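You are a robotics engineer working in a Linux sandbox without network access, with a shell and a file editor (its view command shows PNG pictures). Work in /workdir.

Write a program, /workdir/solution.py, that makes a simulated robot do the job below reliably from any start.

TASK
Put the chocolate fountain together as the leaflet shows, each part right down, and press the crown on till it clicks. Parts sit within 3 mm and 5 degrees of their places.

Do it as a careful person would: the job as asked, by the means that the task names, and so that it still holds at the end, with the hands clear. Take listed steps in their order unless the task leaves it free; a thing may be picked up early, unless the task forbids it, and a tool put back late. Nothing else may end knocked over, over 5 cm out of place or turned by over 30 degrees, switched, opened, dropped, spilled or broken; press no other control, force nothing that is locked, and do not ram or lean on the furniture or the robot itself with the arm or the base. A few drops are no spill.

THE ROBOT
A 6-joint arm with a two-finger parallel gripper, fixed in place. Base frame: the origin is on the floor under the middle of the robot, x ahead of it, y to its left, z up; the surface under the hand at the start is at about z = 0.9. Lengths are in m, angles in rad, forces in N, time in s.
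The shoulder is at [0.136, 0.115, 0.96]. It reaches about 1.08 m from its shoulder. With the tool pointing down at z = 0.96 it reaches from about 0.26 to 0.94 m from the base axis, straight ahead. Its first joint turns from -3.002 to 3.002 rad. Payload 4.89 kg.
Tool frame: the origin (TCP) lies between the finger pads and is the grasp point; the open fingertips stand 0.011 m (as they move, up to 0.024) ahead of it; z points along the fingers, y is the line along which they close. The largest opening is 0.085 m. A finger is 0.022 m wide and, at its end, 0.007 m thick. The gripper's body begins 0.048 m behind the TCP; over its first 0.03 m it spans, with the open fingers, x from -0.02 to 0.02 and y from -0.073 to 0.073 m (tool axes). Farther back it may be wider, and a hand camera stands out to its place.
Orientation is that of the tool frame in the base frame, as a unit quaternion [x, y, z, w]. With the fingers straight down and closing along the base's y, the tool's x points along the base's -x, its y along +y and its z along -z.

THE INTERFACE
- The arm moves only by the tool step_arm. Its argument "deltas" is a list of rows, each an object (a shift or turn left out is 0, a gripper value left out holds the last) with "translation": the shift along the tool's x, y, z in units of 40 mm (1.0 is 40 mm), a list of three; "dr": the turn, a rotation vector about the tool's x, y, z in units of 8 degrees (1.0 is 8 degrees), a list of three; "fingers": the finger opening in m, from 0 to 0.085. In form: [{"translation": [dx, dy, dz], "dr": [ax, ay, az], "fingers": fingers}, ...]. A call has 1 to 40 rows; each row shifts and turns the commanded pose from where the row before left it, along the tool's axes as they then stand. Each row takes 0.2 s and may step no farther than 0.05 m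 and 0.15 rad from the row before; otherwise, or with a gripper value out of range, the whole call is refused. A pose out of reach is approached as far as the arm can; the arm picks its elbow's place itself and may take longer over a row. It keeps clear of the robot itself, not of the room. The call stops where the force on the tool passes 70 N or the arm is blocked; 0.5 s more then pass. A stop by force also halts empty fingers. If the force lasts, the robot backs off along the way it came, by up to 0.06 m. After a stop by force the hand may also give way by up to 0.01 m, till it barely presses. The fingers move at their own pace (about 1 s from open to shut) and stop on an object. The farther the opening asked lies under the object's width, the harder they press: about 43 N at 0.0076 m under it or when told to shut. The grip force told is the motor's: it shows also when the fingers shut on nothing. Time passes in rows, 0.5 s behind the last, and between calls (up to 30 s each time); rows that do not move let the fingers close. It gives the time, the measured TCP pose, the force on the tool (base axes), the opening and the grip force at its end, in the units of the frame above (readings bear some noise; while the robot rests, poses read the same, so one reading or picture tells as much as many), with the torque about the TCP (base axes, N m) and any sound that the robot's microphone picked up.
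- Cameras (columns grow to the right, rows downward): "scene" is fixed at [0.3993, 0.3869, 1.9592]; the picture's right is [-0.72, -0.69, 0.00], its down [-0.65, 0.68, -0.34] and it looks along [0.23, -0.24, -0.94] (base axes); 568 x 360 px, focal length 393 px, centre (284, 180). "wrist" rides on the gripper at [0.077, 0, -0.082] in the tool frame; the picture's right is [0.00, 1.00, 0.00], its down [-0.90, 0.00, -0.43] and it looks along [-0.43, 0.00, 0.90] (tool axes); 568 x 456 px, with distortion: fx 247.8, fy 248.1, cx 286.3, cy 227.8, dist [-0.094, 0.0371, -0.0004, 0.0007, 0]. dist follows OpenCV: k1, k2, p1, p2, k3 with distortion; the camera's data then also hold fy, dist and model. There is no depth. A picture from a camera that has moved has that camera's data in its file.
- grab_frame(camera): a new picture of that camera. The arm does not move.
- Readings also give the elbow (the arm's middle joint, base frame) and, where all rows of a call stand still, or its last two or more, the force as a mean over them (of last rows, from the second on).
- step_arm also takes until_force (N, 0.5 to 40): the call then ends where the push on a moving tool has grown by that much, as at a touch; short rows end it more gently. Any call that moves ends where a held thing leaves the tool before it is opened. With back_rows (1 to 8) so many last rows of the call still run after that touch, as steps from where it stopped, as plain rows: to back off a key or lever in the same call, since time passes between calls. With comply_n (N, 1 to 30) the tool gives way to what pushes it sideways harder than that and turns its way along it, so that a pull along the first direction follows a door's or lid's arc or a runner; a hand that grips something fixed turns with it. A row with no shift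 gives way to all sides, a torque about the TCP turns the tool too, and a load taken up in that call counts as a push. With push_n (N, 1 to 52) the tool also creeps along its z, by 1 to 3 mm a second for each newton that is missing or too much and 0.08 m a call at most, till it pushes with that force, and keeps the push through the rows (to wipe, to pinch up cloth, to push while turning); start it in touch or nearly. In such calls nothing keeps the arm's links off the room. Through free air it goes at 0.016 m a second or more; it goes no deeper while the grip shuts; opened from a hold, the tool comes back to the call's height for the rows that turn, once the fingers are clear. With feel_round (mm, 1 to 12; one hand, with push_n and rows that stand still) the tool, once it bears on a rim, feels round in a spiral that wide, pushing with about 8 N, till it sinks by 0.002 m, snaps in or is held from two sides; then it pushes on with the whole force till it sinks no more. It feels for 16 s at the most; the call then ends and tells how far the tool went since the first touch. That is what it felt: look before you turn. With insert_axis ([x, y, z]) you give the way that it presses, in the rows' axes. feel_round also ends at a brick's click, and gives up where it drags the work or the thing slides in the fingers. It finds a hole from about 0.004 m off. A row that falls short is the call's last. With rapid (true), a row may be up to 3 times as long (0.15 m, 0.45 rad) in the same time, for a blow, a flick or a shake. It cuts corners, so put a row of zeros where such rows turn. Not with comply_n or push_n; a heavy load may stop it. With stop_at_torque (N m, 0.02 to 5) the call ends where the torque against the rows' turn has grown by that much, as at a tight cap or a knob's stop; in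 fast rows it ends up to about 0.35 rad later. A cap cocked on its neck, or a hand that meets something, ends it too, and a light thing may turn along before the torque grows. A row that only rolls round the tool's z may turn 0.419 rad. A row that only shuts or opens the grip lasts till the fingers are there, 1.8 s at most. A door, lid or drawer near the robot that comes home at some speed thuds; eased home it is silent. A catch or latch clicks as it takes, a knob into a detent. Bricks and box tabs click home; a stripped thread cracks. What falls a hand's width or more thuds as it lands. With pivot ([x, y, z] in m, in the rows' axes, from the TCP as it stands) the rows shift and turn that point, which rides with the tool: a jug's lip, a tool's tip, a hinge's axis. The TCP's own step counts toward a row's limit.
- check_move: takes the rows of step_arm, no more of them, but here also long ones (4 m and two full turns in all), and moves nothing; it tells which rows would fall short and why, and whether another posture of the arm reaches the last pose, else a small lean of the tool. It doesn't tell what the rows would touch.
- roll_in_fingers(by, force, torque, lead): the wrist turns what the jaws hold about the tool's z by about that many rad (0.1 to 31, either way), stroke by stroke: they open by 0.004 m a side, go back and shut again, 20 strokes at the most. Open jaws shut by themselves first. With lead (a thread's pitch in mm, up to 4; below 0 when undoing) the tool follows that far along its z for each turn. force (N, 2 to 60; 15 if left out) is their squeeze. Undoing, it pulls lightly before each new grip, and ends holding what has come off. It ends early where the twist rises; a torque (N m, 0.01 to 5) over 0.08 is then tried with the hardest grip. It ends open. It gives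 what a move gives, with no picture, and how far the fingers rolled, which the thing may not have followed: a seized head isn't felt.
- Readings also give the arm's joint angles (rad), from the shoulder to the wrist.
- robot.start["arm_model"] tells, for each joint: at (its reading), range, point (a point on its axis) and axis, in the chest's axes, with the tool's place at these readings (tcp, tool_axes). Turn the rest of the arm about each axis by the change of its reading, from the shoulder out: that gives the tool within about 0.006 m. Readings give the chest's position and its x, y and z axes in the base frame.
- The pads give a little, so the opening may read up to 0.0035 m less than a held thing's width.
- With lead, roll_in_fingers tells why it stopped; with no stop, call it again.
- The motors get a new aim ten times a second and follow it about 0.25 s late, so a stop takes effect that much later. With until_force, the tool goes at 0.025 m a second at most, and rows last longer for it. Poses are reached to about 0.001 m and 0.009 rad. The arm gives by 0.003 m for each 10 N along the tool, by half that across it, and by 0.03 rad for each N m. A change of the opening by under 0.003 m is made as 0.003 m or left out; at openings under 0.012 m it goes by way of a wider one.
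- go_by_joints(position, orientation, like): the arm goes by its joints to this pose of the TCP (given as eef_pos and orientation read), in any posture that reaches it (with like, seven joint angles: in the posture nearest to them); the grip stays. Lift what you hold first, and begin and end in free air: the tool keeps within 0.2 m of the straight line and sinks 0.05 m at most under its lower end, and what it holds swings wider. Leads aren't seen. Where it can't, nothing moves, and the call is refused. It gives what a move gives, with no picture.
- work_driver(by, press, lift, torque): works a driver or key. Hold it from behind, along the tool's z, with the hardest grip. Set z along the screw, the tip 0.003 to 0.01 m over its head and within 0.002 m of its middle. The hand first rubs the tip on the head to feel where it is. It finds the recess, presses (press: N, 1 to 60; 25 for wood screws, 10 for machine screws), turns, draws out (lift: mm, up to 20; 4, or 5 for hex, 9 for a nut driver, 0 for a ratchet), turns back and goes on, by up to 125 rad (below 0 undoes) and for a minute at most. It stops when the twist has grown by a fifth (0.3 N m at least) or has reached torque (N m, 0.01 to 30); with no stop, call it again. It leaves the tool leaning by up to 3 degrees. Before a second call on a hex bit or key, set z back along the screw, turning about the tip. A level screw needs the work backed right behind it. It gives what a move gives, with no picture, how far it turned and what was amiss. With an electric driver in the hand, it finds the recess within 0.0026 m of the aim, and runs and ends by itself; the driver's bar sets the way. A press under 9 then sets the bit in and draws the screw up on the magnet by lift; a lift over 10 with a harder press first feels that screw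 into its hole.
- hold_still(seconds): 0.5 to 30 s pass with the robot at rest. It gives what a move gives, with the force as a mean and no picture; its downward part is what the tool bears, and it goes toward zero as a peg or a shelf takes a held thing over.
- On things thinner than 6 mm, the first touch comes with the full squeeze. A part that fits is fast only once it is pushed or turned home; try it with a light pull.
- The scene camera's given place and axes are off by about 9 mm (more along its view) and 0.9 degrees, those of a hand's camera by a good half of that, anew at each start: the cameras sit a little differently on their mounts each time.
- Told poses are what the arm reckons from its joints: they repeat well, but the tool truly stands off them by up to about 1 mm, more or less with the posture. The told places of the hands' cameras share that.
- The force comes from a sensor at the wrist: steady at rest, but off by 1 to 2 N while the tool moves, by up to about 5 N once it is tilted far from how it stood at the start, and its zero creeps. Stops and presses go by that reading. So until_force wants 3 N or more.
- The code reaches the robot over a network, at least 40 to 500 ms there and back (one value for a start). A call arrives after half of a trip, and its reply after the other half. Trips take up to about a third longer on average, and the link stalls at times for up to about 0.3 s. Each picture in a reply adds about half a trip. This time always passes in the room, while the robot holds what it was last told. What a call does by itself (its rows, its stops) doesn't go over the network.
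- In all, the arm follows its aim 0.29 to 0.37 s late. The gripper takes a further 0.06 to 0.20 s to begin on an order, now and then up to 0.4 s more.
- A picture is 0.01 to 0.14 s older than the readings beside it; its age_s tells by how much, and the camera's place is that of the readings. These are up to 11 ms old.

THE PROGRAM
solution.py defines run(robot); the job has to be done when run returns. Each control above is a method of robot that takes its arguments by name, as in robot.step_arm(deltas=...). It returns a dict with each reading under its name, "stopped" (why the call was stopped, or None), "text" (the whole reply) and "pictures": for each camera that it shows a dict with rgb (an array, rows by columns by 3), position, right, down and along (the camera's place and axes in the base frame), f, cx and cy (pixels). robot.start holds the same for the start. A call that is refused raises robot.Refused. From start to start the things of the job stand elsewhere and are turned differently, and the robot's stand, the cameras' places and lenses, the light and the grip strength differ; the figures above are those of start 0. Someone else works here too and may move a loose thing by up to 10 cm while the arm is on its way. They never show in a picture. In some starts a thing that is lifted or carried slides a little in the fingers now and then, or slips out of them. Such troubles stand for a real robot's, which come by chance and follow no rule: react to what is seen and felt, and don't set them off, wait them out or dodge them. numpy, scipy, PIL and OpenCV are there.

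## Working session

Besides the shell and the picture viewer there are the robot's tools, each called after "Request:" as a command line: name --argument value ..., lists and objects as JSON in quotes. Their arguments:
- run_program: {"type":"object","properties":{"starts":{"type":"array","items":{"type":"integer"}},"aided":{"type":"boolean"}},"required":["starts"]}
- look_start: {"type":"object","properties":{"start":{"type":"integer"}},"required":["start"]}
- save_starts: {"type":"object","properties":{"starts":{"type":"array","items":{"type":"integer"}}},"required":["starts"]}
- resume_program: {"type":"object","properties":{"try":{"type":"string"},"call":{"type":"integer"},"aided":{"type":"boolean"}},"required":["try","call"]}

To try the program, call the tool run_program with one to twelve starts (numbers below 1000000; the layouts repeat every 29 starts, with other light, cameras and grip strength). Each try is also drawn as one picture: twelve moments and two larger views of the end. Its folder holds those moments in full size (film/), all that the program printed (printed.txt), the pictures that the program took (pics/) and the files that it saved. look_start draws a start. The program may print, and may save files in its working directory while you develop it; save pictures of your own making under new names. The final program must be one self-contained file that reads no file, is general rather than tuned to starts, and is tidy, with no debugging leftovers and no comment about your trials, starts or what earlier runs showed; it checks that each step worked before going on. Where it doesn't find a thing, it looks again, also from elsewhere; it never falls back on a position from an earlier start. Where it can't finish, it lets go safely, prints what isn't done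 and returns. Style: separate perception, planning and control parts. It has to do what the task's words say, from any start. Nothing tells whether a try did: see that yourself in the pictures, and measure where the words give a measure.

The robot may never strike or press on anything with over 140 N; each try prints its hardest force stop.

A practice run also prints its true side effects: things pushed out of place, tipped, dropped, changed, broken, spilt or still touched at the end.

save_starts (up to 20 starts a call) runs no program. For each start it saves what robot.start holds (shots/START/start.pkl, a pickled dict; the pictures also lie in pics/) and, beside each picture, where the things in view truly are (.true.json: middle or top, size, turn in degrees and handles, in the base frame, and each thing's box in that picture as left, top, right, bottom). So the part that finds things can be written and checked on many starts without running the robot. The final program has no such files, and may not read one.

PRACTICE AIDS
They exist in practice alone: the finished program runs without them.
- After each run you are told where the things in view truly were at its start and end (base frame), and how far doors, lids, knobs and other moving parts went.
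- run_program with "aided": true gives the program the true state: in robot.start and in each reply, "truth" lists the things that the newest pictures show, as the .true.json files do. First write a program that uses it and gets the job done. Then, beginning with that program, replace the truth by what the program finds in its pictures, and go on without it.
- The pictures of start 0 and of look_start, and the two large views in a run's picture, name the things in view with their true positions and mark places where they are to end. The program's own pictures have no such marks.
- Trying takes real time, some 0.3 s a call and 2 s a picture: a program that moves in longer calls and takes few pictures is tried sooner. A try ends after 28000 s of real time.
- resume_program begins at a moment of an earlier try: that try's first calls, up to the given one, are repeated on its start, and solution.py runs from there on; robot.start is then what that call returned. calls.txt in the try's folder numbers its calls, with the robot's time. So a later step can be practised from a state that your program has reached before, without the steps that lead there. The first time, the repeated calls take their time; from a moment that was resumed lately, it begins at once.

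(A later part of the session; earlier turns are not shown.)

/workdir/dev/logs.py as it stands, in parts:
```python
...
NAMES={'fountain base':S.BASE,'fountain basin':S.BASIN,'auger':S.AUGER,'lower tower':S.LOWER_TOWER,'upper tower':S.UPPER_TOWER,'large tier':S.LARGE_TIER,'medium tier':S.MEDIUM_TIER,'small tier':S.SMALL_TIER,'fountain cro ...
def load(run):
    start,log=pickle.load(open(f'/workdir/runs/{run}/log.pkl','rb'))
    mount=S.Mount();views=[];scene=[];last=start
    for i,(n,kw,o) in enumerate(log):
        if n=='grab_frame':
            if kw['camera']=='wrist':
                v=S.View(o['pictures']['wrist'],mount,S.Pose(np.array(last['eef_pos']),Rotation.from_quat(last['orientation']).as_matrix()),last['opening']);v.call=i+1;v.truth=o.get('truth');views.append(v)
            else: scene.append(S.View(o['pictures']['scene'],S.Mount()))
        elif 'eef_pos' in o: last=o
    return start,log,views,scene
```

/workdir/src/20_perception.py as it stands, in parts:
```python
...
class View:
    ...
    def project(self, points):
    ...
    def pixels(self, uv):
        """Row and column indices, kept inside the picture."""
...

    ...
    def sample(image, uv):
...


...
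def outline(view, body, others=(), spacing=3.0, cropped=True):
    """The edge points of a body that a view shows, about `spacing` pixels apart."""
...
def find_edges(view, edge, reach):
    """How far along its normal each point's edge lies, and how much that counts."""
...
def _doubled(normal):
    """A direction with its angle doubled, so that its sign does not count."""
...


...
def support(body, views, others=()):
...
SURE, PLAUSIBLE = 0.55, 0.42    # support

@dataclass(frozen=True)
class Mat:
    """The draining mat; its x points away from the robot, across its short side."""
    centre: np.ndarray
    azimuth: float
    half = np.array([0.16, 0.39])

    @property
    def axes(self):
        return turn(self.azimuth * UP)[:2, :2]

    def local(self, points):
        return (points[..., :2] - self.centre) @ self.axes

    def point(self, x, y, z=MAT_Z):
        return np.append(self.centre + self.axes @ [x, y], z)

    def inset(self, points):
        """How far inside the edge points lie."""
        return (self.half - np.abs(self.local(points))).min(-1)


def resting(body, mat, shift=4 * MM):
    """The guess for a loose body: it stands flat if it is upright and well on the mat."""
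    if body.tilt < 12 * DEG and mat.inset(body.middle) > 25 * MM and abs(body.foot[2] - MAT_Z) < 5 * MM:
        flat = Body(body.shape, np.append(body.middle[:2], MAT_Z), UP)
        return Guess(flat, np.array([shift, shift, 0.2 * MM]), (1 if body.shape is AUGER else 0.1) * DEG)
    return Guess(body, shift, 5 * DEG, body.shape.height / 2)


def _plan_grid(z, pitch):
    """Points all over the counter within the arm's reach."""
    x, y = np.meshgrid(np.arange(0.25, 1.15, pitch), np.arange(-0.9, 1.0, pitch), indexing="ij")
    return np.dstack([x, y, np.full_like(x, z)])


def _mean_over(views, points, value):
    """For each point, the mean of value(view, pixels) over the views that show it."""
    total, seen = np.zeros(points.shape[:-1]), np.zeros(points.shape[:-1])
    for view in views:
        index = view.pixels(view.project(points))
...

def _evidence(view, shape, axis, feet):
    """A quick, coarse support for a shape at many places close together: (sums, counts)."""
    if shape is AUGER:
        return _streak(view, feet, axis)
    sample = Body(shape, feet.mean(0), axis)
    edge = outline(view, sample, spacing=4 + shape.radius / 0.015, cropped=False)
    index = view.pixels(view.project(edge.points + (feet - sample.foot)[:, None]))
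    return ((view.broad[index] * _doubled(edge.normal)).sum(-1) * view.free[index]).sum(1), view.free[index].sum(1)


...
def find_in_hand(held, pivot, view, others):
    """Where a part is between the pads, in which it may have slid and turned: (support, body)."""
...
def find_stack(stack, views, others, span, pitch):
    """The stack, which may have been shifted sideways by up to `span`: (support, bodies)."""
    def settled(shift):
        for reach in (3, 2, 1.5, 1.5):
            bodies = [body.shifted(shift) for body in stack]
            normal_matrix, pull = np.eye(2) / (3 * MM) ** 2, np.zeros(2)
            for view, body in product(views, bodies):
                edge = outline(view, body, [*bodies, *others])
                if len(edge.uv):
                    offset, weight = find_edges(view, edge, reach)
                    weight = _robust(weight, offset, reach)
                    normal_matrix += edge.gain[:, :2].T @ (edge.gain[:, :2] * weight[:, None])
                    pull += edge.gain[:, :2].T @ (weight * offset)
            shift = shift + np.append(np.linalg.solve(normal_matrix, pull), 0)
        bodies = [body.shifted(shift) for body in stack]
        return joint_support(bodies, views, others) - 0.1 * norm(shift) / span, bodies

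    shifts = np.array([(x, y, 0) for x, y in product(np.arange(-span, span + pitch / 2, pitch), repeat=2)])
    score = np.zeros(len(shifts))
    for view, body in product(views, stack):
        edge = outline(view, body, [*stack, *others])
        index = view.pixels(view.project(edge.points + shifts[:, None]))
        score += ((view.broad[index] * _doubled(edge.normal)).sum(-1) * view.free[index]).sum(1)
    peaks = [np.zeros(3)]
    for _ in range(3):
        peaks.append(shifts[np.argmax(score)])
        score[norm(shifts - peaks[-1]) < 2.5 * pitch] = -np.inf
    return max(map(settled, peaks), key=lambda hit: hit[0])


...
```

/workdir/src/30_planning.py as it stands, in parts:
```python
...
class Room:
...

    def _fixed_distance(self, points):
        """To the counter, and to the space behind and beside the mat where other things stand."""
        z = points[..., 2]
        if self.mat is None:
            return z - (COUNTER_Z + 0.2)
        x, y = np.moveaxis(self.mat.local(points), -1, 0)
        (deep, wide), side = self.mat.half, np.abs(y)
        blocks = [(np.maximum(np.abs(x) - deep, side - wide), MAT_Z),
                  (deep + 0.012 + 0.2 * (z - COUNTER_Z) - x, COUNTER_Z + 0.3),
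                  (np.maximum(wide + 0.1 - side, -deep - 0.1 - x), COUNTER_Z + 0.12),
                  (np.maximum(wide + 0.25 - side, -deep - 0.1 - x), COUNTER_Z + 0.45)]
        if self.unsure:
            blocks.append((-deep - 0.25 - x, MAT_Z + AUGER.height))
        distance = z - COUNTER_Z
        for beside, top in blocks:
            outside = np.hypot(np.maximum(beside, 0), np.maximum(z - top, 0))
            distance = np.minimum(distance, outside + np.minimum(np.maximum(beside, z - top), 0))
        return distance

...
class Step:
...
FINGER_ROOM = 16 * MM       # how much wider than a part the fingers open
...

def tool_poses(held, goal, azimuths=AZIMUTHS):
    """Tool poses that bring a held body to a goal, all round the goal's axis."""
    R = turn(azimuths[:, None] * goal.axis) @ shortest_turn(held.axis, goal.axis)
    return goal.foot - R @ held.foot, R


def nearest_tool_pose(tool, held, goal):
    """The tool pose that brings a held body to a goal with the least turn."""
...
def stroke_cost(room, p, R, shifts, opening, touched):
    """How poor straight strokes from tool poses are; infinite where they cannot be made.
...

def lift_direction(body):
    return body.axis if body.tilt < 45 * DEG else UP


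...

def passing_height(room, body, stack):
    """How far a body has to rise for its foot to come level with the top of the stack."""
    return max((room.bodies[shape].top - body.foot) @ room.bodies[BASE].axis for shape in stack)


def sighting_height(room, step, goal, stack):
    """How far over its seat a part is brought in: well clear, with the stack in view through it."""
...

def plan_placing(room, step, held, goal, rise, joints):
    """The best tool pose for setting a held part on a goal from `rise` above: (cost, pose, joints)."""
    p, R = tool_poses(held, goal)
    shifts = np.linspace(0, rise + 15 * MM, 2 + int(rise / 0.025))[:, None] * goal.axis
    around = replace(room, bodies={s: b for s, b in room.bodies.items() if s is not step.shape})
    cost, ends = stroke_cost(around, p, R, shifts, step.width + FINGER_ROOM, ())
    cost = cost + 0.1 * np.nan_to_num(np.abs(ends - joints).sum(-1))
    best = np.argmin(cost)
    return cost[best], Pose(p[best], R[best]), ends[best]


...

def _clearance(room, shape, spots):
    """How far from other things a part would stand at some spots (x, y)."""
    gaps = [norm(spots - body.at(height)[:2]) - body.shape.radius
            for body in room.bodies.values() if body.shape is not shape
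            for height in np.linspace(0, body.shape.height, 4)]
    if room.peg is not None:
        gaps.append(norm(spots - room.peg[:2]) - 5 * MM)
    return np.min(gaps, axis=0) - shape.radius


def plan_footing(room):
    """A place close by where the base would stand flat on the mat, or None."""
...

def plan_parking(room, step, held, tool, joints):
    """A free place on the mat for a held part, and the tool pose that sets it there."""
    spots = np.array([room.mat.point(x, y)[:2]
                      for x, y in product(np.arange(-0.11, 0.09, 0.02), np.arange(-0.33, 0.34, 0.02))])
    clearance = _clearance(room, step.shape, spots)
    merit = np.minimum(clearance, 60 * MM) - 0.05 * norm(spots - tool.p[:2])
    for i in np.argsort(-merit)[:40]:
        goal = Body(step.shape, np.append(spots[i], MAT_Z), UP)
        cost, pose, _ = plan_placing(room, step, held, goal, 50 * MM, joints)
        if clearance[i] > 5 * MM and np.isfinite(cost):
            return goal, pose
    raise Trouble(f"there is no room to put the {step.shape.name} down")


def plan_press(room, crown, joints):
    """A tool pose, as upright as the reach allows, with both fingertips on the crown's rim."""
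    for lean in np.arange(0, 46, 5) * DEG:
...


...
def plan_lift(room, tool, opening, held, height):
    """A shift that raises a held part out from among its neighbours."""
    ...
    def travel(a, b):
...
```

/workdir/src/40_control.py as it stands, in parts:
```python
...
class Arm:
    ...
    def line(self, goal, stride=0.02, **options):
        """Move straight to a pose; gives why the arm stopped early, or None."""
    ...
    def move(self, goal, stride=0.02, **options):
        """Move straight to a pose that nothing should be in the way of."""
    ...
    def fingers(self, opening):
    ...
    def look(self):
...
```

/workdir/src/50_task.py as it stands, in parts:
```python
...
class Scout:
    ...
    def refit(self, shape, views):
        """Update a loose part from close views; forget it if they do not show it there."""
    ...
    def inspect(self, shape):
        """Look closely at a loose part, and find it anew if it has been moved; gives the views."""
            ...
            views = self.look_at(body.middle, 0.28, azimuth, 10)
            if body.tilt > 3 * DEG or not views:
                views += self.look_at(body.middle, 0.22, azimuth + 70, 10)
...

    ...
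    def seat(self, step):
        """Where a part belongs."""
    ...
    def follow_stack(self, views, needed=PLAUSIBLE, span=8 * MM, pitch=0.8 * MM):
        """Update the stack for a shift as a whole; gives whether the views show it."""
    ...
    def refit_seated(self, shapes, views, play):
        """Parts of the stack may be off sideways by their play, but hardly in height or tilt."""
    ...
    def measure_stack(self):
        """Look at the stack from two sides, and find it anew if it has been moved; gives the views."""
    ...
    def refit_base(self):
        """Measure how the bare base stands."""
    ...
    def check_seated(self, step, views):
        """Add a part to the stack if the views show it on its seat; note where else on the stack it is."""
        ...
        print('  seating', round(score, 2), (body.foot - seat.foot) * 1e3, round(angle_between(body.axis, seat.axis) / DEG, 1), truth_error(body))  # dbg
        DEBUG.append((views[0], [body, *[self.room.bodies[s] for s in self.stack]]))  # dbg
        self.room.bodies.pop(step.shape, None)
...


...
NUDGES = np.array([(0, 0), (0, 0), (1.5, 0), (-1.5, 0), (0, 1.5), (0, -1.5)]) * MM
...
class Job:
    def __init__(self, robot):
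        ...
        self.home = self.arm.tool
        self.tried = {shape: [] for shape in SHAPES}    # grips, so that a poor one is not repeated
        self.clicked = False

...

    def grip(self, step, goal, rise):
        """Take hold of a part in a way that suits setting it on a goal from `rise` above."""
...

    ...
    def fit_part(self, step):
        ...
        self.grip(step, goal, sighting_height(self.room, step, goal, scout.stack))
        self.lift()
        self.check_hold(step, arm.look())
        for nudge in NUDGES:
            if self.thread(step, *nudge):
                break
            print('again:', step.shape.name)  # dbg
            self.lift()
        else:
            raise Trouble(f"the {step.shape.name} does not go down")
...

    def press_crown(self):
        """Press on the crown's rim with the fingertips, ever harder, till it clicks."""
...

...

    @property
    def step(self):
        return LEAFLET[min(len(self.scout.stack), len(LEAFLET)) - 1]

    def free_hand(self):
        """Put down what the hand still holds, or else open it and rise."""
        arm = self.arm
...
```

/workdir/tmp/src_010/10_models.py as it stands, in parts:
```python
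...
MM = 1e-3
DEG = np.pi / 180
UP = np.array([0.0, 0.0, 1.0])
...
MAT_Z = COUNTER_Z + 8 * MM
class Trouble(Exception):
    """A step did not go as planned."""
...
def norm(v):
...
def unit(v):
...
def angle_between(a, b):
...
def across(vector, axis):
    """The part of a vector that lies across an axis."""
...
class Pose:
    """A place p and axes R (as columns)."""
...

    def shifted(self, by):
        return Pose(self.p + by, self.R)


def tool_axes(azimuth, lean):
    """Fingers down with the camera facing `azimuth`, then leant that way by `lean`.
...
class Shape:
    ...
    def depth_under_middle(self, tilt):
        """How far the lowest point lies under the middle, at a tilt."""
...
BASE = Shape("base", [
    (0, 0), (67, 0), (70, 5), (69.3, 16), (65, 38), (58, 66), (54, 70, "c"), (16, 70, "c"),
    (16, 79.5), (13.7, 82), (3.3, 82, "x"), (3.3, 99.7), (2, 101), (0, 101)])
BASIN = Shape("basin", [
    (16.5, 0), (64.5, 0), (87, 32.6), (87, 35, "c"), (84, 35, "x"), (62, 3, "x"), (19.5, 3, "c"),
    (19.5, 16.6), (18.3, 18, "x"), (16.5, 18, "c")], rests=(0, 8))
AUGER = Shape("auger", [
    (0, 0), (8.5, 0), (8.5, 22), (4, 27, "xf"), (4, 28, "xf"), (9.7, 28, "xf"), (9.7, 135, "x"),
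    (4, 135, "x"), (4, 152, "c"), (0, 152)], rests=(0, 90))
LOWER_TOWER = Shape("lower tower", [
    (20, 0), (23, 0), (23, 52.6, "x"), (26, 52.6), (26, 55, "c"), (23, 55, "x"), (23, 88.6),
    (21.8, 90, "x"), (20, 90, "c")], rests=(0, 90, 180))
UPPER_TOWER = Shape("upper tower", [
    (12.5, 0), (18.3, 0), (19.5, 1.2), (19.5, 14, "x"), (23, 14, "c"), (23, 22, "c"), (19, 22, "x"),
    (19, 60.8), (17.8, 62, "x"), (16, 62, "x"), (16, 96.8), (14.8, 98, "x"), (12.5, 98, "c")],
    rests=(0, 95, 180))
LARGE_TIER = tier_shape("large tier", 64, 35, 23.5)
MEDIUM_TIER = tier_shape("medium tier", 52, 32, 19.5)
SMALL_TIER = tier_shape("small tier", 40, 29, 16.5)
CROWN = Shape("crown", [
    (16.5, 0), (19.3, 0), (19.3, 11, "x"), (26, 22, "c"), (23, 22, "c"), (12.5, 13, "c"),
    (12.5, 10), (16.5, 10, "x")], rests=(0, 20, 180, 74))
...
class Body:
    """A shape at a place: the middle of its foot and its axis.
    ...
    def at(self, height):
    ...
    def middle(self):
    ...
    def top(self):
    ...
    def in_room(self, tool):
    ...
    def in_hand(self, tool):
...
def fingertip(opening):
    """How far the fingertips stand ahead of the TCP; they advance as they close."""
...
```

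View /workdir/tmp/a.png

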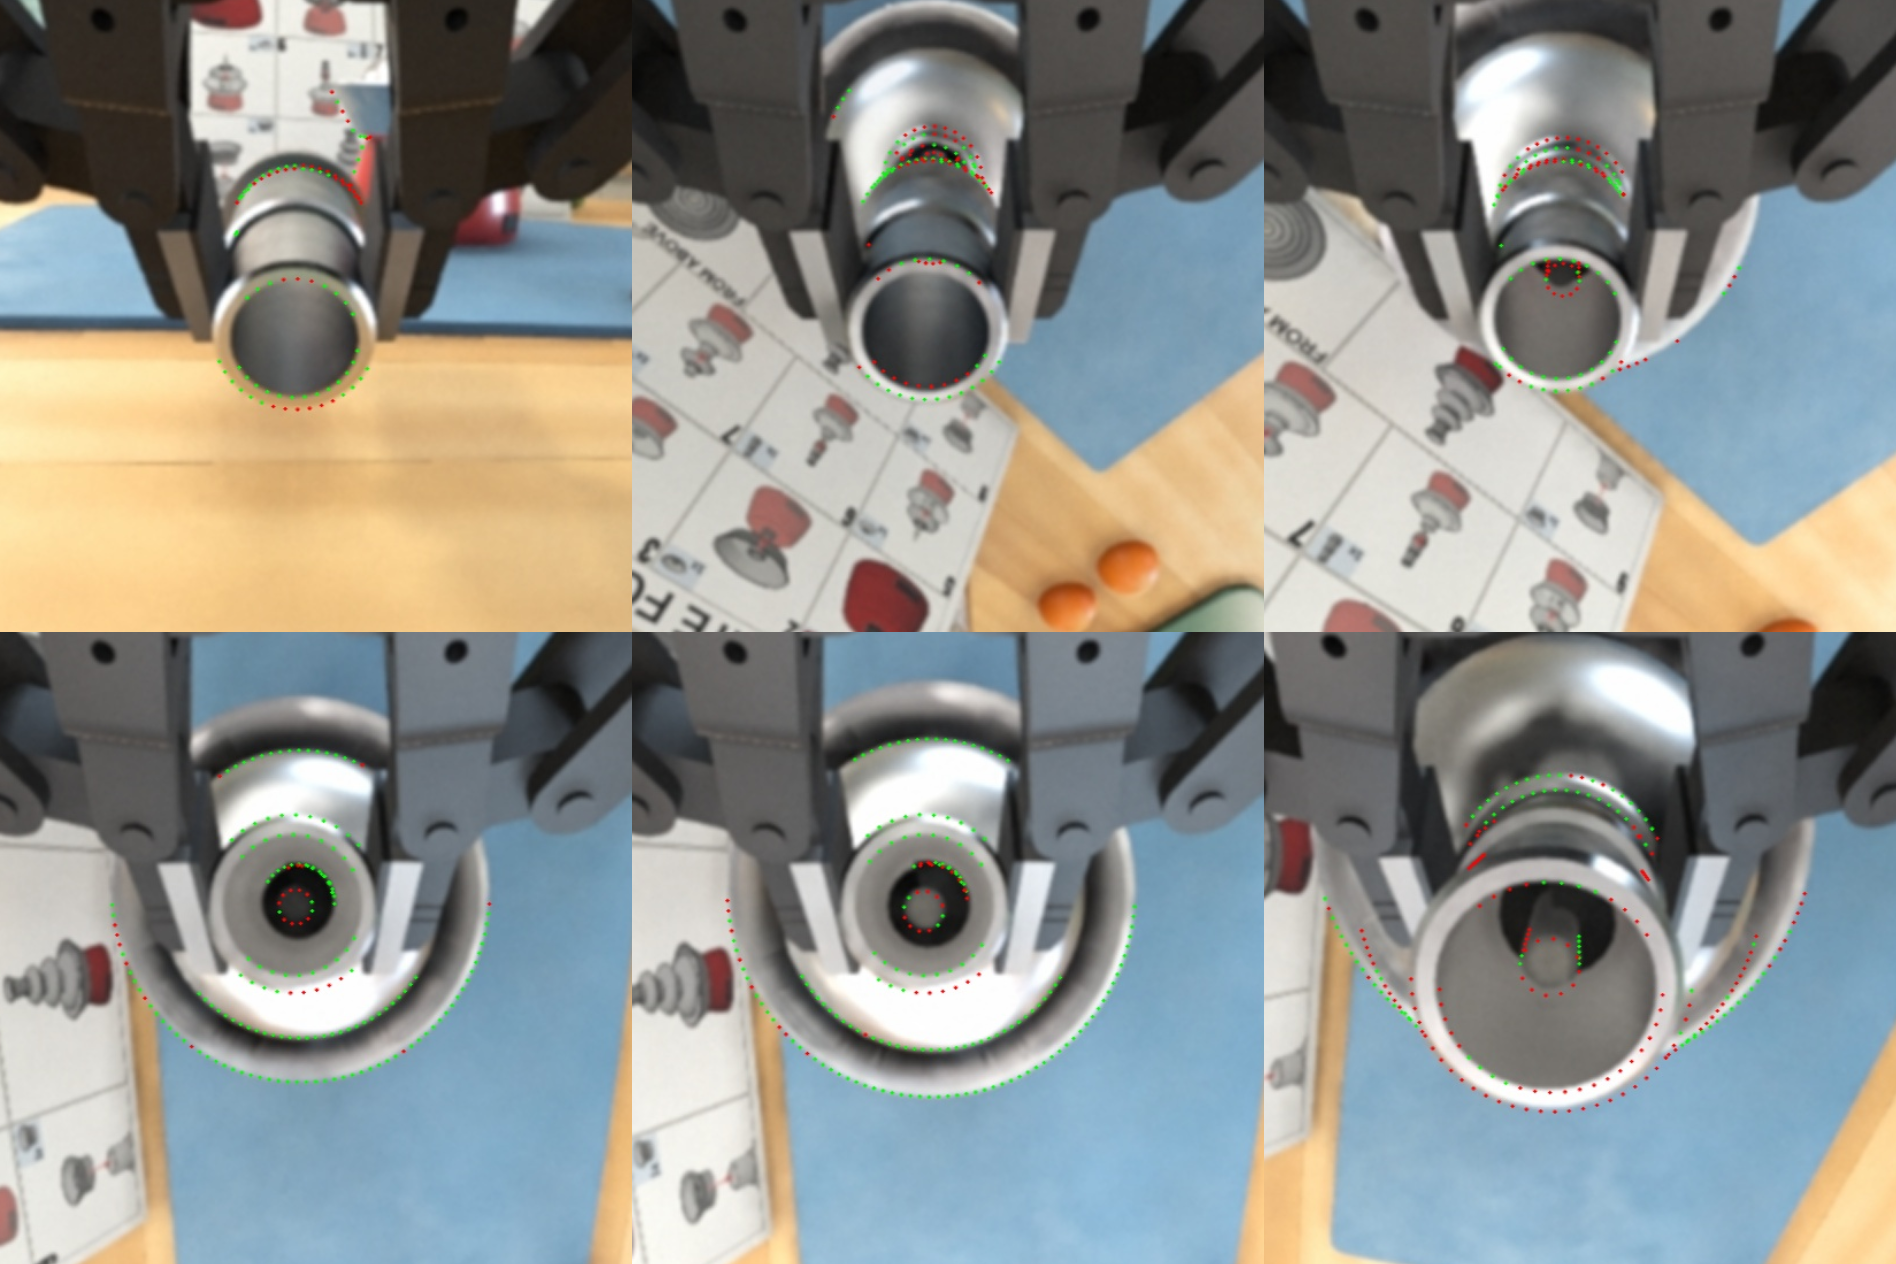

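```bash
cd /workdir && python3 - <<'EOF'
p='/workdir/src/30_planning.py'
s=open(p).read()
old=s[s.index('@dataclass(frozen=True)\nclass Step'):s.index('def tool_poses')]
new='''@dataclass(frozen=True)
class Step:
    """One picture of the leaflet."""
    shape: Shape
    onto: Shape
    seat: float         # height of its foot over the foot of the part that it sits on
    sleeve: float       # length of the close fit


LEAFLET = tuple(Step(shape, onto, seat * MM, sleeve * MM) for shape, onto, seat, sleeve in (
    (BASIN, BASE, 70, 12), (AUGER, BASE, 82, 19), (LOWER_TOWER, BASIN, 3, 15),
    (LARGE_TIER, LOWER_TOWER, 32, 35), (UPPER_TOWER, LOWER_TOWER, 76, 14),
    (MEDIUM_TIER, UPPER_TOWER, 2, 40), (SMALL_TIER, UPPER_TOWER, 45, 36), (CROWN, UPPER_TOWER, 88, 10)))


@dataclass(frozen=True)
class Grip:
    """Where the fingers take a part across its axis."""
    shape: Shape
    width: float
    low: float          # height of the fingers' lowest corner over the end that it stands on
    lean: float         # the lean of the hand that suits it best
    inverted: bool      # for a part that stands on its head

    @property
    def pinch(self):
        """The height over the part's foot at which the pads bear."""
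        return self.shape.height - self.low - 5 * MM if self.inverted else self.low + 5 * MM

    @property
    def open_width(self):
        return self.width + 16 * MM

    def held(self, lean, back=0.0):
        """The part in the tool's frame, with the hand leant against its axis and drawn back."""
        sign = 1 if lean >= 0 else -1
        R = tool_axes(0, lean)
        ahead = np.interp(abs(lean) / DEG, [0, 20, 35, 50, 90], [-11, -6, -1, 2.5, 12]) * MM - back
        corner = np.array([sign * ahead, 0, self.low])
        tool = Pose(corner - R @ [sign * 11 * MM, 0, fingertip(self.width)], R)
        foot, axis = (self.shape.height * UP, -UP) if self.inverted else (np.zeros(3), UP)
        return Body(self.shape, foot, axis).in_hand(tool)


GRIPS = {(shape, inverted): Grip(shape, width * MM, low * MM, lean * DEG, inverted)
         for shape, width, low, lean, inverted in (
    (BASE, 32, 72, 0, False), (BASIN, 39, 5.5, -40, False), (AUGER, 19.4, 98, 15, False),
    (LOWER_TOWER, 46, 63, -50, False), (LOWER_TOWER, 46, 55, -65, True),
    (UPPER_TOWER, 32, 65, -40, False), (UPPER_TOWER, 39, 86, -65, True),
    (LARGE_TIER, 53, 25, -50, False), (MEDIUM_TIER, 45, 22, -50, False), (SMALL_TIER, 39, 19, -45, False),
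    (CROWN, 52, 6, -35, False), (CROWN, 38.6, 12.5, -65, True))}
AZIMUTHS = np.arange(24) * 15 * DEG
PRESS_OPENING = 40 * MM     # puts the fingertips on the crown's rim


def grip_for(body):
    grip = GRIPS.get((body.shape, bool(body.tilt > 135 * DEG)))
    if grip is None:
        raise Trouble(f"the {body.shape.name} lies upside down")
    return grip


'''
s=s.replace(old,new)
old=s[s.index('def lift_direction'):s.index('def passing_height')]
s=s.replace(old,'''def hover_over(grip, body):
    """The shift from a grip to where the open hand is clear of the part."""
    if body.lies:
        return (body.shape.radius + 45 * MM) * UP
    return (body.shape.height - grip.low + 25 * MM) * body.axis * np.sign(body.axis[2])


''')
old=s[s.index('def plan_placing'):s.index('def _clearance')]
s=s.replace(old,'''def plan_placing(room, grip, held, goal, rise, joints):
    """The best tool pose for setting a held part on a goal from `rise` above: (cost, pose)."""
    p, R = tool_poses(held, goal)
    shifts = np.linspace(0, rise + 5 * MM, 2 + int(rise / 0.025))[:, None] * goal.axis
    cost, ends = stroke_cost(room.without(grip.shape), p, R, shifts, grip.open_width, ())
    cost = cost + 0.1 * np.nan_to_num(np.abs(ends - joints).sum(-1))
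    best = np.argmin(cost)
    return cost[best], Pose(p[best], R[best])


def plan_grip(room, grip, joints, shunned, placing_cost):
    """The way to grip a part that suits where it is and where it is to go: (held body, tool pose) or None."""
    body = room.bodies[grip.shape]
    shifts = np.linspace(0, 1, 4)[:, None] * hover_over(grip, body)
    backs = (0, 4 * MM, 8 * MM) if body.lies else (0,)
    least, best = np.inf, None
    for lean, back in product(sorted(np.arange(-75, 76, 5) * DEG, key=lambda a: abs(a - grip.lean)), backs):
        misfit = ((lean - grip.lean) / (20 * DEG)) ** 2
        misfit = min(misfit, 3 + 0.3 * np.sqrt(misfit)) + back / (6 * MM)
        if misfit > least:
            continue
        held = grip.held(lean, back)
        p, R = tool_poses(held, body)
        cost, starts = stroke_cost(room, p, R, shifts, grip.open_width, (grip.shape,))
        cost = cost + misfit + 0.05 * np.nan_to_num(np.abs(starts - joints).sum(-1))
        for pose in shunned:
            cost[(R * pose.R).sum((1, 2)) > 1 + 2 * np.cos(25 * DEG)] += 5
        for i in np.argsort(cost)[:3]:
            if cost[i] < least and (total := cost[i] + placing_cost(held, starts[i])) < least:
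                least, best = total, (held, Pose(p[i], R[i]))
    return best


''')
old=s[s.index('def plan_parking'):s.index('def plan_press')]
s=s.replace(old,'''def plan_parking(room, grip, held, tool, joints):
    """The tool pose that sets a held part on a free place of the mat, as upright as can be."""
    shape = grip.shape
    spots = np.array([room.mat.point(x, y)[:2]
                      for x, y in product(np.arange(-0.1, 0.09, 0.03), np.arange(-0.33, 0.34, 0.03))])
    clearance = _clearance(room, shape, spots)
    merit = np.minimum(clearance, 0.1) - 0.1 * norm(spots - tool.p[:2])
    spots = [spots[i] for i in np.argsort(-merit)[:12] if clearance[i] > 5 * MM]
    upright = np.arctan2(-held.axis[0], -held.axis[2])
    for lean in sorted([upright, *np.arange(-70, 41, 5) * DEG], key=lambda a: -np.cos(a - upright)):
        R = np.array([tool_axes(azimuth, lean) for azimuth in AZIMUTHS])
        height = MAT_Z + shape.depth_under_middle(angle_between(R[0] @ held.axis, UP))
        for spot in spots:
            p = np.append(spot, height) - R @ held.middle
            cost, ends = stroke_cost(room.without(shape), p, R, np.outer([0, 0.03, 0.06], UP), grip.open_width, ())
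            if np.isfinite(cost).any():
                best = np.argmin(cost + 0.1 * np.nan_to_num(np.abs(ends - joints).sum(-1)))
                return Pose(p[best], R[best])
    raise Trouble(f"there is no room to put the {shape.name} down")


''')
s=s.replace('''    def _fixed_distance(self, points):''','''    def without(self, shape):
        return replace(self, bodies={s: body for s, body in self.bodies.items() if s is not shape})

    def _fixed_distance(self, points):''')
open(p,'w').write(s)

p='/workdir/src/10_models.py'
s=open(p).read()
s=s.replace('''    def shifted(self, by):
        return replace(self, foot''','''    @property
    def lies(self):
        return 45 * DEG < self.tilt < 135 * DEG

    def shifted(self, by):
        return replace(self, foot''')
open(p,'w').write(s)

p='/workdir/src/20_perception.py'
s=open(p).read()
s=s.replace('''        index = view.pixels(view.project(edge.points + shifts[:, None]))
        score += ((view.broad[index] * _doubled(edge.normal)).sum(-1) * view.free[index]).sum(1)
''','''        score += np.concatenate([_shifted_evidence(view, edge, some)[0] for some in np.array_split(shifts, 16)])
''')
s=s.replace('''def _evidence(view, shape, axis, feet):''','''def _shifted_evidence(view, edge, shifts):
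    """How well an outline lies on the picture's edges at each of many shifts: (sums, counts)."""
    index = view.pixels(view.project(edge.points + shifts[:, None]))
    free = view.free[index]
    return ((view.broad[index] * _doubled(edge.normal)).sum(-1) * free).sum(1), free.sum(1)


def _evidence(view, shape, axis, feet):''')
s=s.replace('''    index = view.pixels(view.project(edge.points + (feet - sample.foot)[:, None]))
    return ((view.broad[index] * _doubled(edge.normal)).sum(-1) * view.free[index]).sum(1), view.free[index].sum(1)
''','''    return _shifted_evidence(view, edge, feet - sample.foot)
''')
s=s.replace('''    """The guess for a loose body: it stands flat if it is upright and well on the mat."""
    if body.tilt < 12 * DEG and mat.inset(body.middle) > 25 * MM and abs(body.foot[2] - MAT_Z) < 5 * MM:
        flat = Body(body.shape, np.append(body.middle[:2], MAT_Z), UP)
''','''    """The guess for a loose body: it stands flat if it is on end and well on the mat."""
    half, axis = body.shape.height / 2, UP * np.sign(body.axis[2])
    if (angle_between(body.axis, axis) < 12 * DEG and mat.inset(body.middle) > 25 * MM
            and abs(body.middle[2] - half - MAT_Z) < 5 * MM):
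        flat = Body(body.shape, np.append(body.middle[:2], MAT_Z + half) - half * axis, axis)
''')
open(p,'w').write(s)

p='/workdir/src/50_task.py'
s=open(p).read()
old=s[s.index('    def grip(self, step'):s.index('    def press_crown')]
new='''    def take(self, shape, goal, rise):
        """Take hold of a part; gives whether the hold suits setting it on a goal from `rise` above."""
        arm, room = self.arm, self.room
        views = self.scout.inspect(shape)
        grip = self.grip = grip_for(room.bodies[shape])
        direct = not grip.inverted and plan_grip(
            room, grip, arm.joints, self.tried[shape],
            lambda held, joints: plan_placing(room, grip, held, goal, rise, joints)[0])
        plan = direct or plan_grip(room, grip, arm.joints, self.tried[shape], lambda held, joints: 0)
        if plan is None:
            raise Trouble(f"there is no room to grip the {shape.name}")
        held, pose = plan
        print('  grip lean', round(np.arctan2(-held.axis[0], -held.axis[2]) / DEG), 'z', pose.R[:, 2], bool(direct))  # dbg
        hover = hover_over(grip, room.bodies[shape])
        arm.fingers(grip.open_width)
        arm.travel(pose.shifted(hover))
        if not self.scout.refit(shape, views + [arm.look()]):
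            raise Trouble(f"the {shape.name} has been moved")
        pose = nearest_tool_pose(pose, held, room.bodies[shape])
        self.tried[shape].append(pose)
        arm.move(pose.shifted(0.9 * hover))
        if arm.line(pose, until_force=5) and norm(arm.tool.p - pose.p) > 3 * MM:
            raise Trouble(f"the hand met something on its way to the {shape.name}")
        print('  at grip', (arm.tool.p - pose.p) @ pose.R * 1e3, arm.force)  # dbg
        arm.fingers(0)
        print('  closed', round(arm.opening * 1e3, 1), arm.force)  # dbg
        if abs(arm.opening - grip.width + 1.5 * MM) > 4 * MM:
            raise Trouble(f"the fingers missed the {shape.name}")
        self.tried[shape].pop()
        held = room.bodies.pop(shape).in_hand(arm.tool)
        axis = unit(held.axis * [1, 0, 1])      # the pads centre and square it
        arm.held = Body(shape, held.at(grip.pinch) * [1, 0, 1] - grip.pinch * axis, axis, held=True)
        return bool(direct)

    def lift(self):
        """Raise the held part off the stack, or out from among its neighbours."""
        arm, room = self.arm, self.room
        part, base = arm.held.in_room(arm.tool), room.bodies[BASE]
        if norm(across(part.middle - base.foot, base.axis)) < 30 * MM:
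            shift = max(passing_height(room, part, self.scout.stack) + 15 * MM, 0) * base.axis
        else:
            shift = plan_lift(room, arm.aim, arm.opening, arm.held, 35 * MM)
        arm.move(arm.aim.shifted(shift), stride=0.008)

    def check_hold(self, view, refine=False):
        """See where the held part is between the pads; gives whether it has slid or turned."""
        arm, others = self.arm, self.scout.others(self.grip.shape)
        if arm.opening < 4 * MM:
            raise Trouble(f"the {self.grip.shape.name} slipped out")
        score, held = find_in_hand(arm.held, self.grip.pinch, view, others)
        slid = support(arm.held, [view], others) < 0.65 * score
        print('  held', (held.middle - arm.held.middle) * 1e3, round(angle_between(held.axis, arm.held.axis) / DEG, 1), round(support(arm.held, [view], others), 2), round(score, 2), 'SLID' * int(slid), 'open', round(arm.opening * 1e3, 1), truth_error((held if slid or refine else arm.held).in_room(arm.tool)))  # dbg
        debug(view, [held, *[self.room.bodies[s] for s in self.scout.stack if s in self.room.bodies]])  # dbg
        if slid or refine:
            arm.held = held
        return slid

    def lower(self, goal, height, **options):
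        """Bring the held part to a height over a goal, allowing for how the arm lags its aim."""
        arm = self.arm
        lag = across(arm.held.in_room(arm.aim).foot - arm.held.in_room(arm.tool).foot, goal.axis)
        lag *= min(1.0, 1.5 * MM / max(norm(lag), 1e-9))
        why = arm.line(nearest_tool_pose(arm.aim, arm.held, goal).shifted(height * goal.axis + lag), **options)
        print('  lower', round(height * 1e3), 'lag', lag[:2] * 1e3, 'err', (arm.held.in_room(arm.tool).foot - goal.at(height)) * 1e3, arm.force)  # dbg
        return why

    def height_over(self, goal):
        return (self.arm.held.in_room(self.arm.tool).foot - goal.foot) @ goal.axis

    def release(self, beside=()):
        """Let go of a part that has been set down, and rise clear of it and of those beside it."""
        arm, room, grip = self.arm, self.room, self.grip
        body = room.bodies[grip.shape] = arm.held.in_room(arm.tool)
        arm.fingers(grip.open_width)
        arm.held = None
        taller = max(room.bodies[shape].top[2] for shape in (grip.shape, *beside)) - body.top[2]
        hover = hover_over(grip, body)
        arm.move(arm.aim.shifted(hover + taller * unit(hover)))
        arm.fingers(0.085)

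    def put_down(self):
        """Set the held part on a free place of the mat, as upright as can be."""
        arm = self.arm
        self.check_hold(arm.look())
        pose = plan_parking(self.room, self.grip, arm.held, arm.aim, arm.joints)
        print('  park', pose.p, 'tilt', round(arm.held.in_room(pose).tilt / DEG))  # dbg
        arm.travel(pose.shifted(55 * MM * UP))
        self.check_hold(arm.look())
        arm.line(pose.shifted(-10 * MM * UP), until_force=4)
        self.release()

    # -------------------------------------------------------------------- the steps

    def level_base(self):
        """Set the base further onto the mat if it rocks on the mat's edge."""
        arm, room = self.arm, self.room
        base = room.bodies[BASE]
        if base.tilt < 2 * DEG and room.mat.inset(base.middle) > 20 * MM:
            return
        goal = plan_footing(room)
        if goal is None:
            return
        self.take(BASE, goal, 10 * MM)
        print('  level', base.middle, room.mat.inset(base.middle), goal.middle, room.mat.inset(goal.middle))  # dbg
        try:
            arm.move(arm.aim.shifted(16 * MM * UP), stride=0.004)
            self.lower(goal, 10 * MM, stride=0.008)
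        finally:
            arm.line(arm.aim.shifted(-20 * MM * UP), until_force=6)
            self.release()
        self.scout.refit_base()

    def sight_stack(self, step, view):
        """Measure the stack in the view that shows the held part; gives whether it could be done."""
        seen = self.scout.follow_stack([view], PLAUSIBLE if step.shape is BASIN else SURE)
        if seen:
            self.scout.refit_seated([step.onto], [view], 0.3 * MM)
        return seen

    def take_aim(self, step):
        """Hold the part well over its seat and in line with it; gives whether the stack was seen."""
        arm, room, scout = self.arm, self.room, self.scout
        for _ in range(4):
            goal = scout.seat(step)
            rise = sighting_height(room, step, goal, scout.stack)
            cost, pose = plan_placing(room, self.grip, arm.held, goal, rise, arm.joints)
            print('  place cost', round(cost, 2), 'z', pose.R[:, 2])  # dbg
            if not np.isfinite(cost):
                break
            arm.travel(pose.shifted(rise * goal.axis))
            view = arm.look()
            self.check_hold(view, refine=step.shape is not AUGER)
            seen = self.sight_stack(step, view)
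            goal, part = scout.seat(step), arm.held.in_room(arm.tool)
            if norm(part.foot - goal.at(rise)) < 5 * MM and angle_between(part.axis, goal.axis) < 3 * DEG:
                return seen
        raise Trouble(f"the {step.shape.name} cannot be set on as it is held")

    def is_down(self, step, goal):
        """Whether the held part has come to bear on its seat; it may have slid on the way."""
        near = 6 * MM if step.shape is CROWN else 3 * MM
        if abs(self.height_over(goal)) > near:
            self.check_hold(self.arm.look())
        print('  height', round(self.height_over(goal) * 1e3, 1), 'tilt', round(angle_between(self.arm.held.in_room(self.arm.tool).axis, goal.axis) / DEG, 1))  # dbg
        return abs(self.height_over(goal)) < near

    def thread(self, step, ahead, aside):
        """Lower the held part onto its seat, aiming off by a nudge; gives whether it got there."""
        arm, scout = self.arm, self.scout
        seen = self.take_aim(step)
        goal = scout.seat(step)
        self.lower(goal, self.height_over(goal) - 2 * MM)
        met = self.lower(goal, step.sleeve + 6 * MM, until_force=4)
        view = arm.look()
        slid = self.check_hold(view)
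        if not (step.shape is not BASIN and self.sight_stack(step, view) or seen):
            raise Trouble("the base is not where it was")
        if met or slid:
            return False
        side = arm.tool.R[:, 1]
        goal = scout.seat(step).shifted(ahead * np.cross(side, goal.axis) + aside * side)
        self.lower(goal, step.sleeve + 4 * MM, until_force=4)
        self.lower(goal, step.sleeve + 2 * MM, until_force=4)
        self.lower(goal, -8 * MM, until_force=6)
        if self.is_down(step, goal):
            return True
        arm.line(arm.aim.shifted(-max(self.height_over(goal) + 8 * MM, 0) * goal.axis), until_force=6)
        return self.is_down(step, goal)

    def fit_part(self, step):
        """Fetch a part, set it on its seat and see that it sits there."""
        arm, scout = self.arm, self.scout
        goal = scout.seat(step)
        for _ in range(3):
            direct = self.take(step.shape, goal, sighting_height(self.room, step, goal, scout.stack))
            self.lift()
            if direct:
                break
            self.put_down()
        else:
            raise Trouble(f"the {step.shape.name} cannot be stood upright")
        self.check_hold(arm.look())
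        for nudge in NUDGES:
            if self.thread(step, *nudge):
                break
            print('again:', step.shape.name)  # dbg
            self.lift()
        else:
            raise Trouble(f"the {step.shape.name} does not go down")
        self.release(scout.stack)
        if not scout.check_seated(step, scout.measure_stack()):
            raise Trouble(f"the {step.shape.name} does not sit on its seat")

'''
s=s.replace(old,new)
s=s.replace("DEBUG.append((views[0], [body, *[self.room.bodies[s] for s in self.stack]]))","debug(views[0], [body, *[self.room.bodies[s] for s in self.stack]])")
s=s.replace('''            self.lift()
            self.put_down(self.step)
        else:
            if arm.held is not None:
                arm.held, self.room.unsure = None, True
            elif arm.opening < self.step.width + FINGER_ROOM / 2:
                arm.fingers(self.step.width + FINGER_ROOM)
''','''            self.lift()
            self.put_down()
        else:
            if arm.held is not None:
                arm.held, self.room.unsure = None, True
            elif self.grip and arm.opening < self.grip.open_width - 5 * MM:
                arm.fingers(self.grip.open_width)
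''')
s=s.replace('''        self.tried = {shape''','''        self.grip = None
        self.tried = {shape''')
s=s.replace('''            if body.tilt > 3 * DEG or not views:''','''            if abs(body.axis[2]) < np.cos(3 * DEG) or not views:''')
open(p,'w').write(s)
EOF
cat > dev/harness.py <<'EOF'


# ---- development harness
import pickle as _pk, time as _time, resource as _res
_real_run = run
LOG = []
_N = [0]
def debug(view, bodies):
    im = np.uint8(np.clip(view.image, 0, 255))[:, :, ::-1].copy()
    im = cv2.resize(im, None, fx=2, fy=2, interpolation=cv2.INTER_CUBIC)
    for b in bodies:
        e = outline(view, b, bodies, 4)
        if not len(e.uv): continue
        off, w = find_edges(view, e, 2)
        for p, o, k in zip(e.uv, off, w):
            cv2.circle(im, tuple(np.int32(((p + .5) * 2 - .5) * 16).tolist()), 16, (0, 255, 0) if k > 0 and abs(o) < .7 else (0, 0, 255), -1, cv2.LINE_AA, 4)
    cv2.imwrite(f'dbg_{_N[0]:02d}.jpg', im[::-1, ::-1], [cv2.IMWRITE_JPEG_QUALITY, 80])
    _out[-1] += f' #{_N[0]} @{len(LOG)}'
    _N[0] += 1
_NAMES={'base':'fountain base','basin':'fountain basin','crown':'fountain crown'}
def truth_error(body):
    for n, kw, o in LOG[::-1]:
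        if n == 'grab_frame':
            for t in o.get('truth') or []:
                if t['name'] == _NAMES.get(body.shape.name, body.shape.name):
                    return f"TRUTH {(body.middle - t['centre']) * 1e3} {body.tilt / DEG:.1f}/{t['tilt']}"
            return ''
class _Spy:
    def __init__(s, r):
        s._r = r; s.start = r.start; s.Refused = r.Refused; s.n = 0
    def __getattr__(s, name):
        f = getattr(s._r, name)
        def g(**kw):
            o = f(**kw); s.n += 1
            d = dict(o)
            d['pictures'] = {c: {k: v for k, v in p.items() if k != 'rgb'} for c, p in o.get('pictures', {}).items()}
            LOG.append((name, kw, d))
            if o.get('stopped') and 'as much as was asked' not in o['stopped']: print(f'{" " * ("left the tool" in o["stopped"])}[call {s.n} stopped: {o["stopped"][:70]}]')
            for l in o.get('text', '').splitlines():
                if l.startswith('heard'): print(f'{" " * ("snap" in l)}[call {s.n} {l}]')
            return o
        return g
_print = print
_out = []
def print(*a, **k):
    _out.append(' '.join(str(x) for x in a))
    if not _out[-1].startswith(' '): _print(_out[-1][:70] + (f' @{len(LOG)}' if _out[-1].startswith('Trouble') else ''))
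def run(robot):
    np.set_printoptions(precision=2, suppress=True, linewidth=200)
    t = _time.process_time()
    try:
        _real_run(_Spy(robot))
    finally:
        _out.append(f'cpu {round(_time.process_time() - t)} rss {_res.getrusage(_res.RUSAGE_SELF).ru_maxrss // 1024}')
        open('dbg.txt', 'w').write('\n'.join(_out) + '\n')
        _pk.dump(({k: v for k, v in robot.start.items() if k != 'pictures'}, LOG), open('log.pkl', 'wb'))
EOF
python3 - <<'EOF'
p='/workdir/dev/logs.py'
s=open(p).read()
s=s.replace('''        if n=='grab_frame':
''','''        if n=='grab_frame':
            pic=o['pictures'][kw['camera']]
            if 'rgb' not in pic: pic['rgb']=cv2.imread(f"/workdir/runs/{run}/pics/{i+1:03d}_{kw['camera']}.png")[:,:,::-1]
            if calls is not None and i+1 not in calls: continue
''').replace("def load(run):","def load(run,calls=None):")
open(p,'w').write(s)
EOF
ls runs/012_start9/pics | sed -n 5,16p | tr '\n' ' '; sed -n 1,6p runs/012_start9/calls.txt; grep -n "FINGER_ROOM\|lift_direction\|hover_height\|step.low\|step.width" src/*.py; rm -f runs/00[2-9]*/log.pkl.bak; ./build.sh && echo ok
```

```text
001_scene.json 001_scene.png 003_wrist.json 003_wrist.png 006_wrist.json 006_wrist.png 009_wrist.json 009_wrist.png 013_wrist.json 013_wrist.png 016_wrist.json 016_wrist.png 1 0.1 s grab_frame
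2 2.9 s step_arm
3 3.0 s grab_frame
4 5.6 s step_arm
5 5.7 s grab_frame
6 8.5 s step_arm
ok
```

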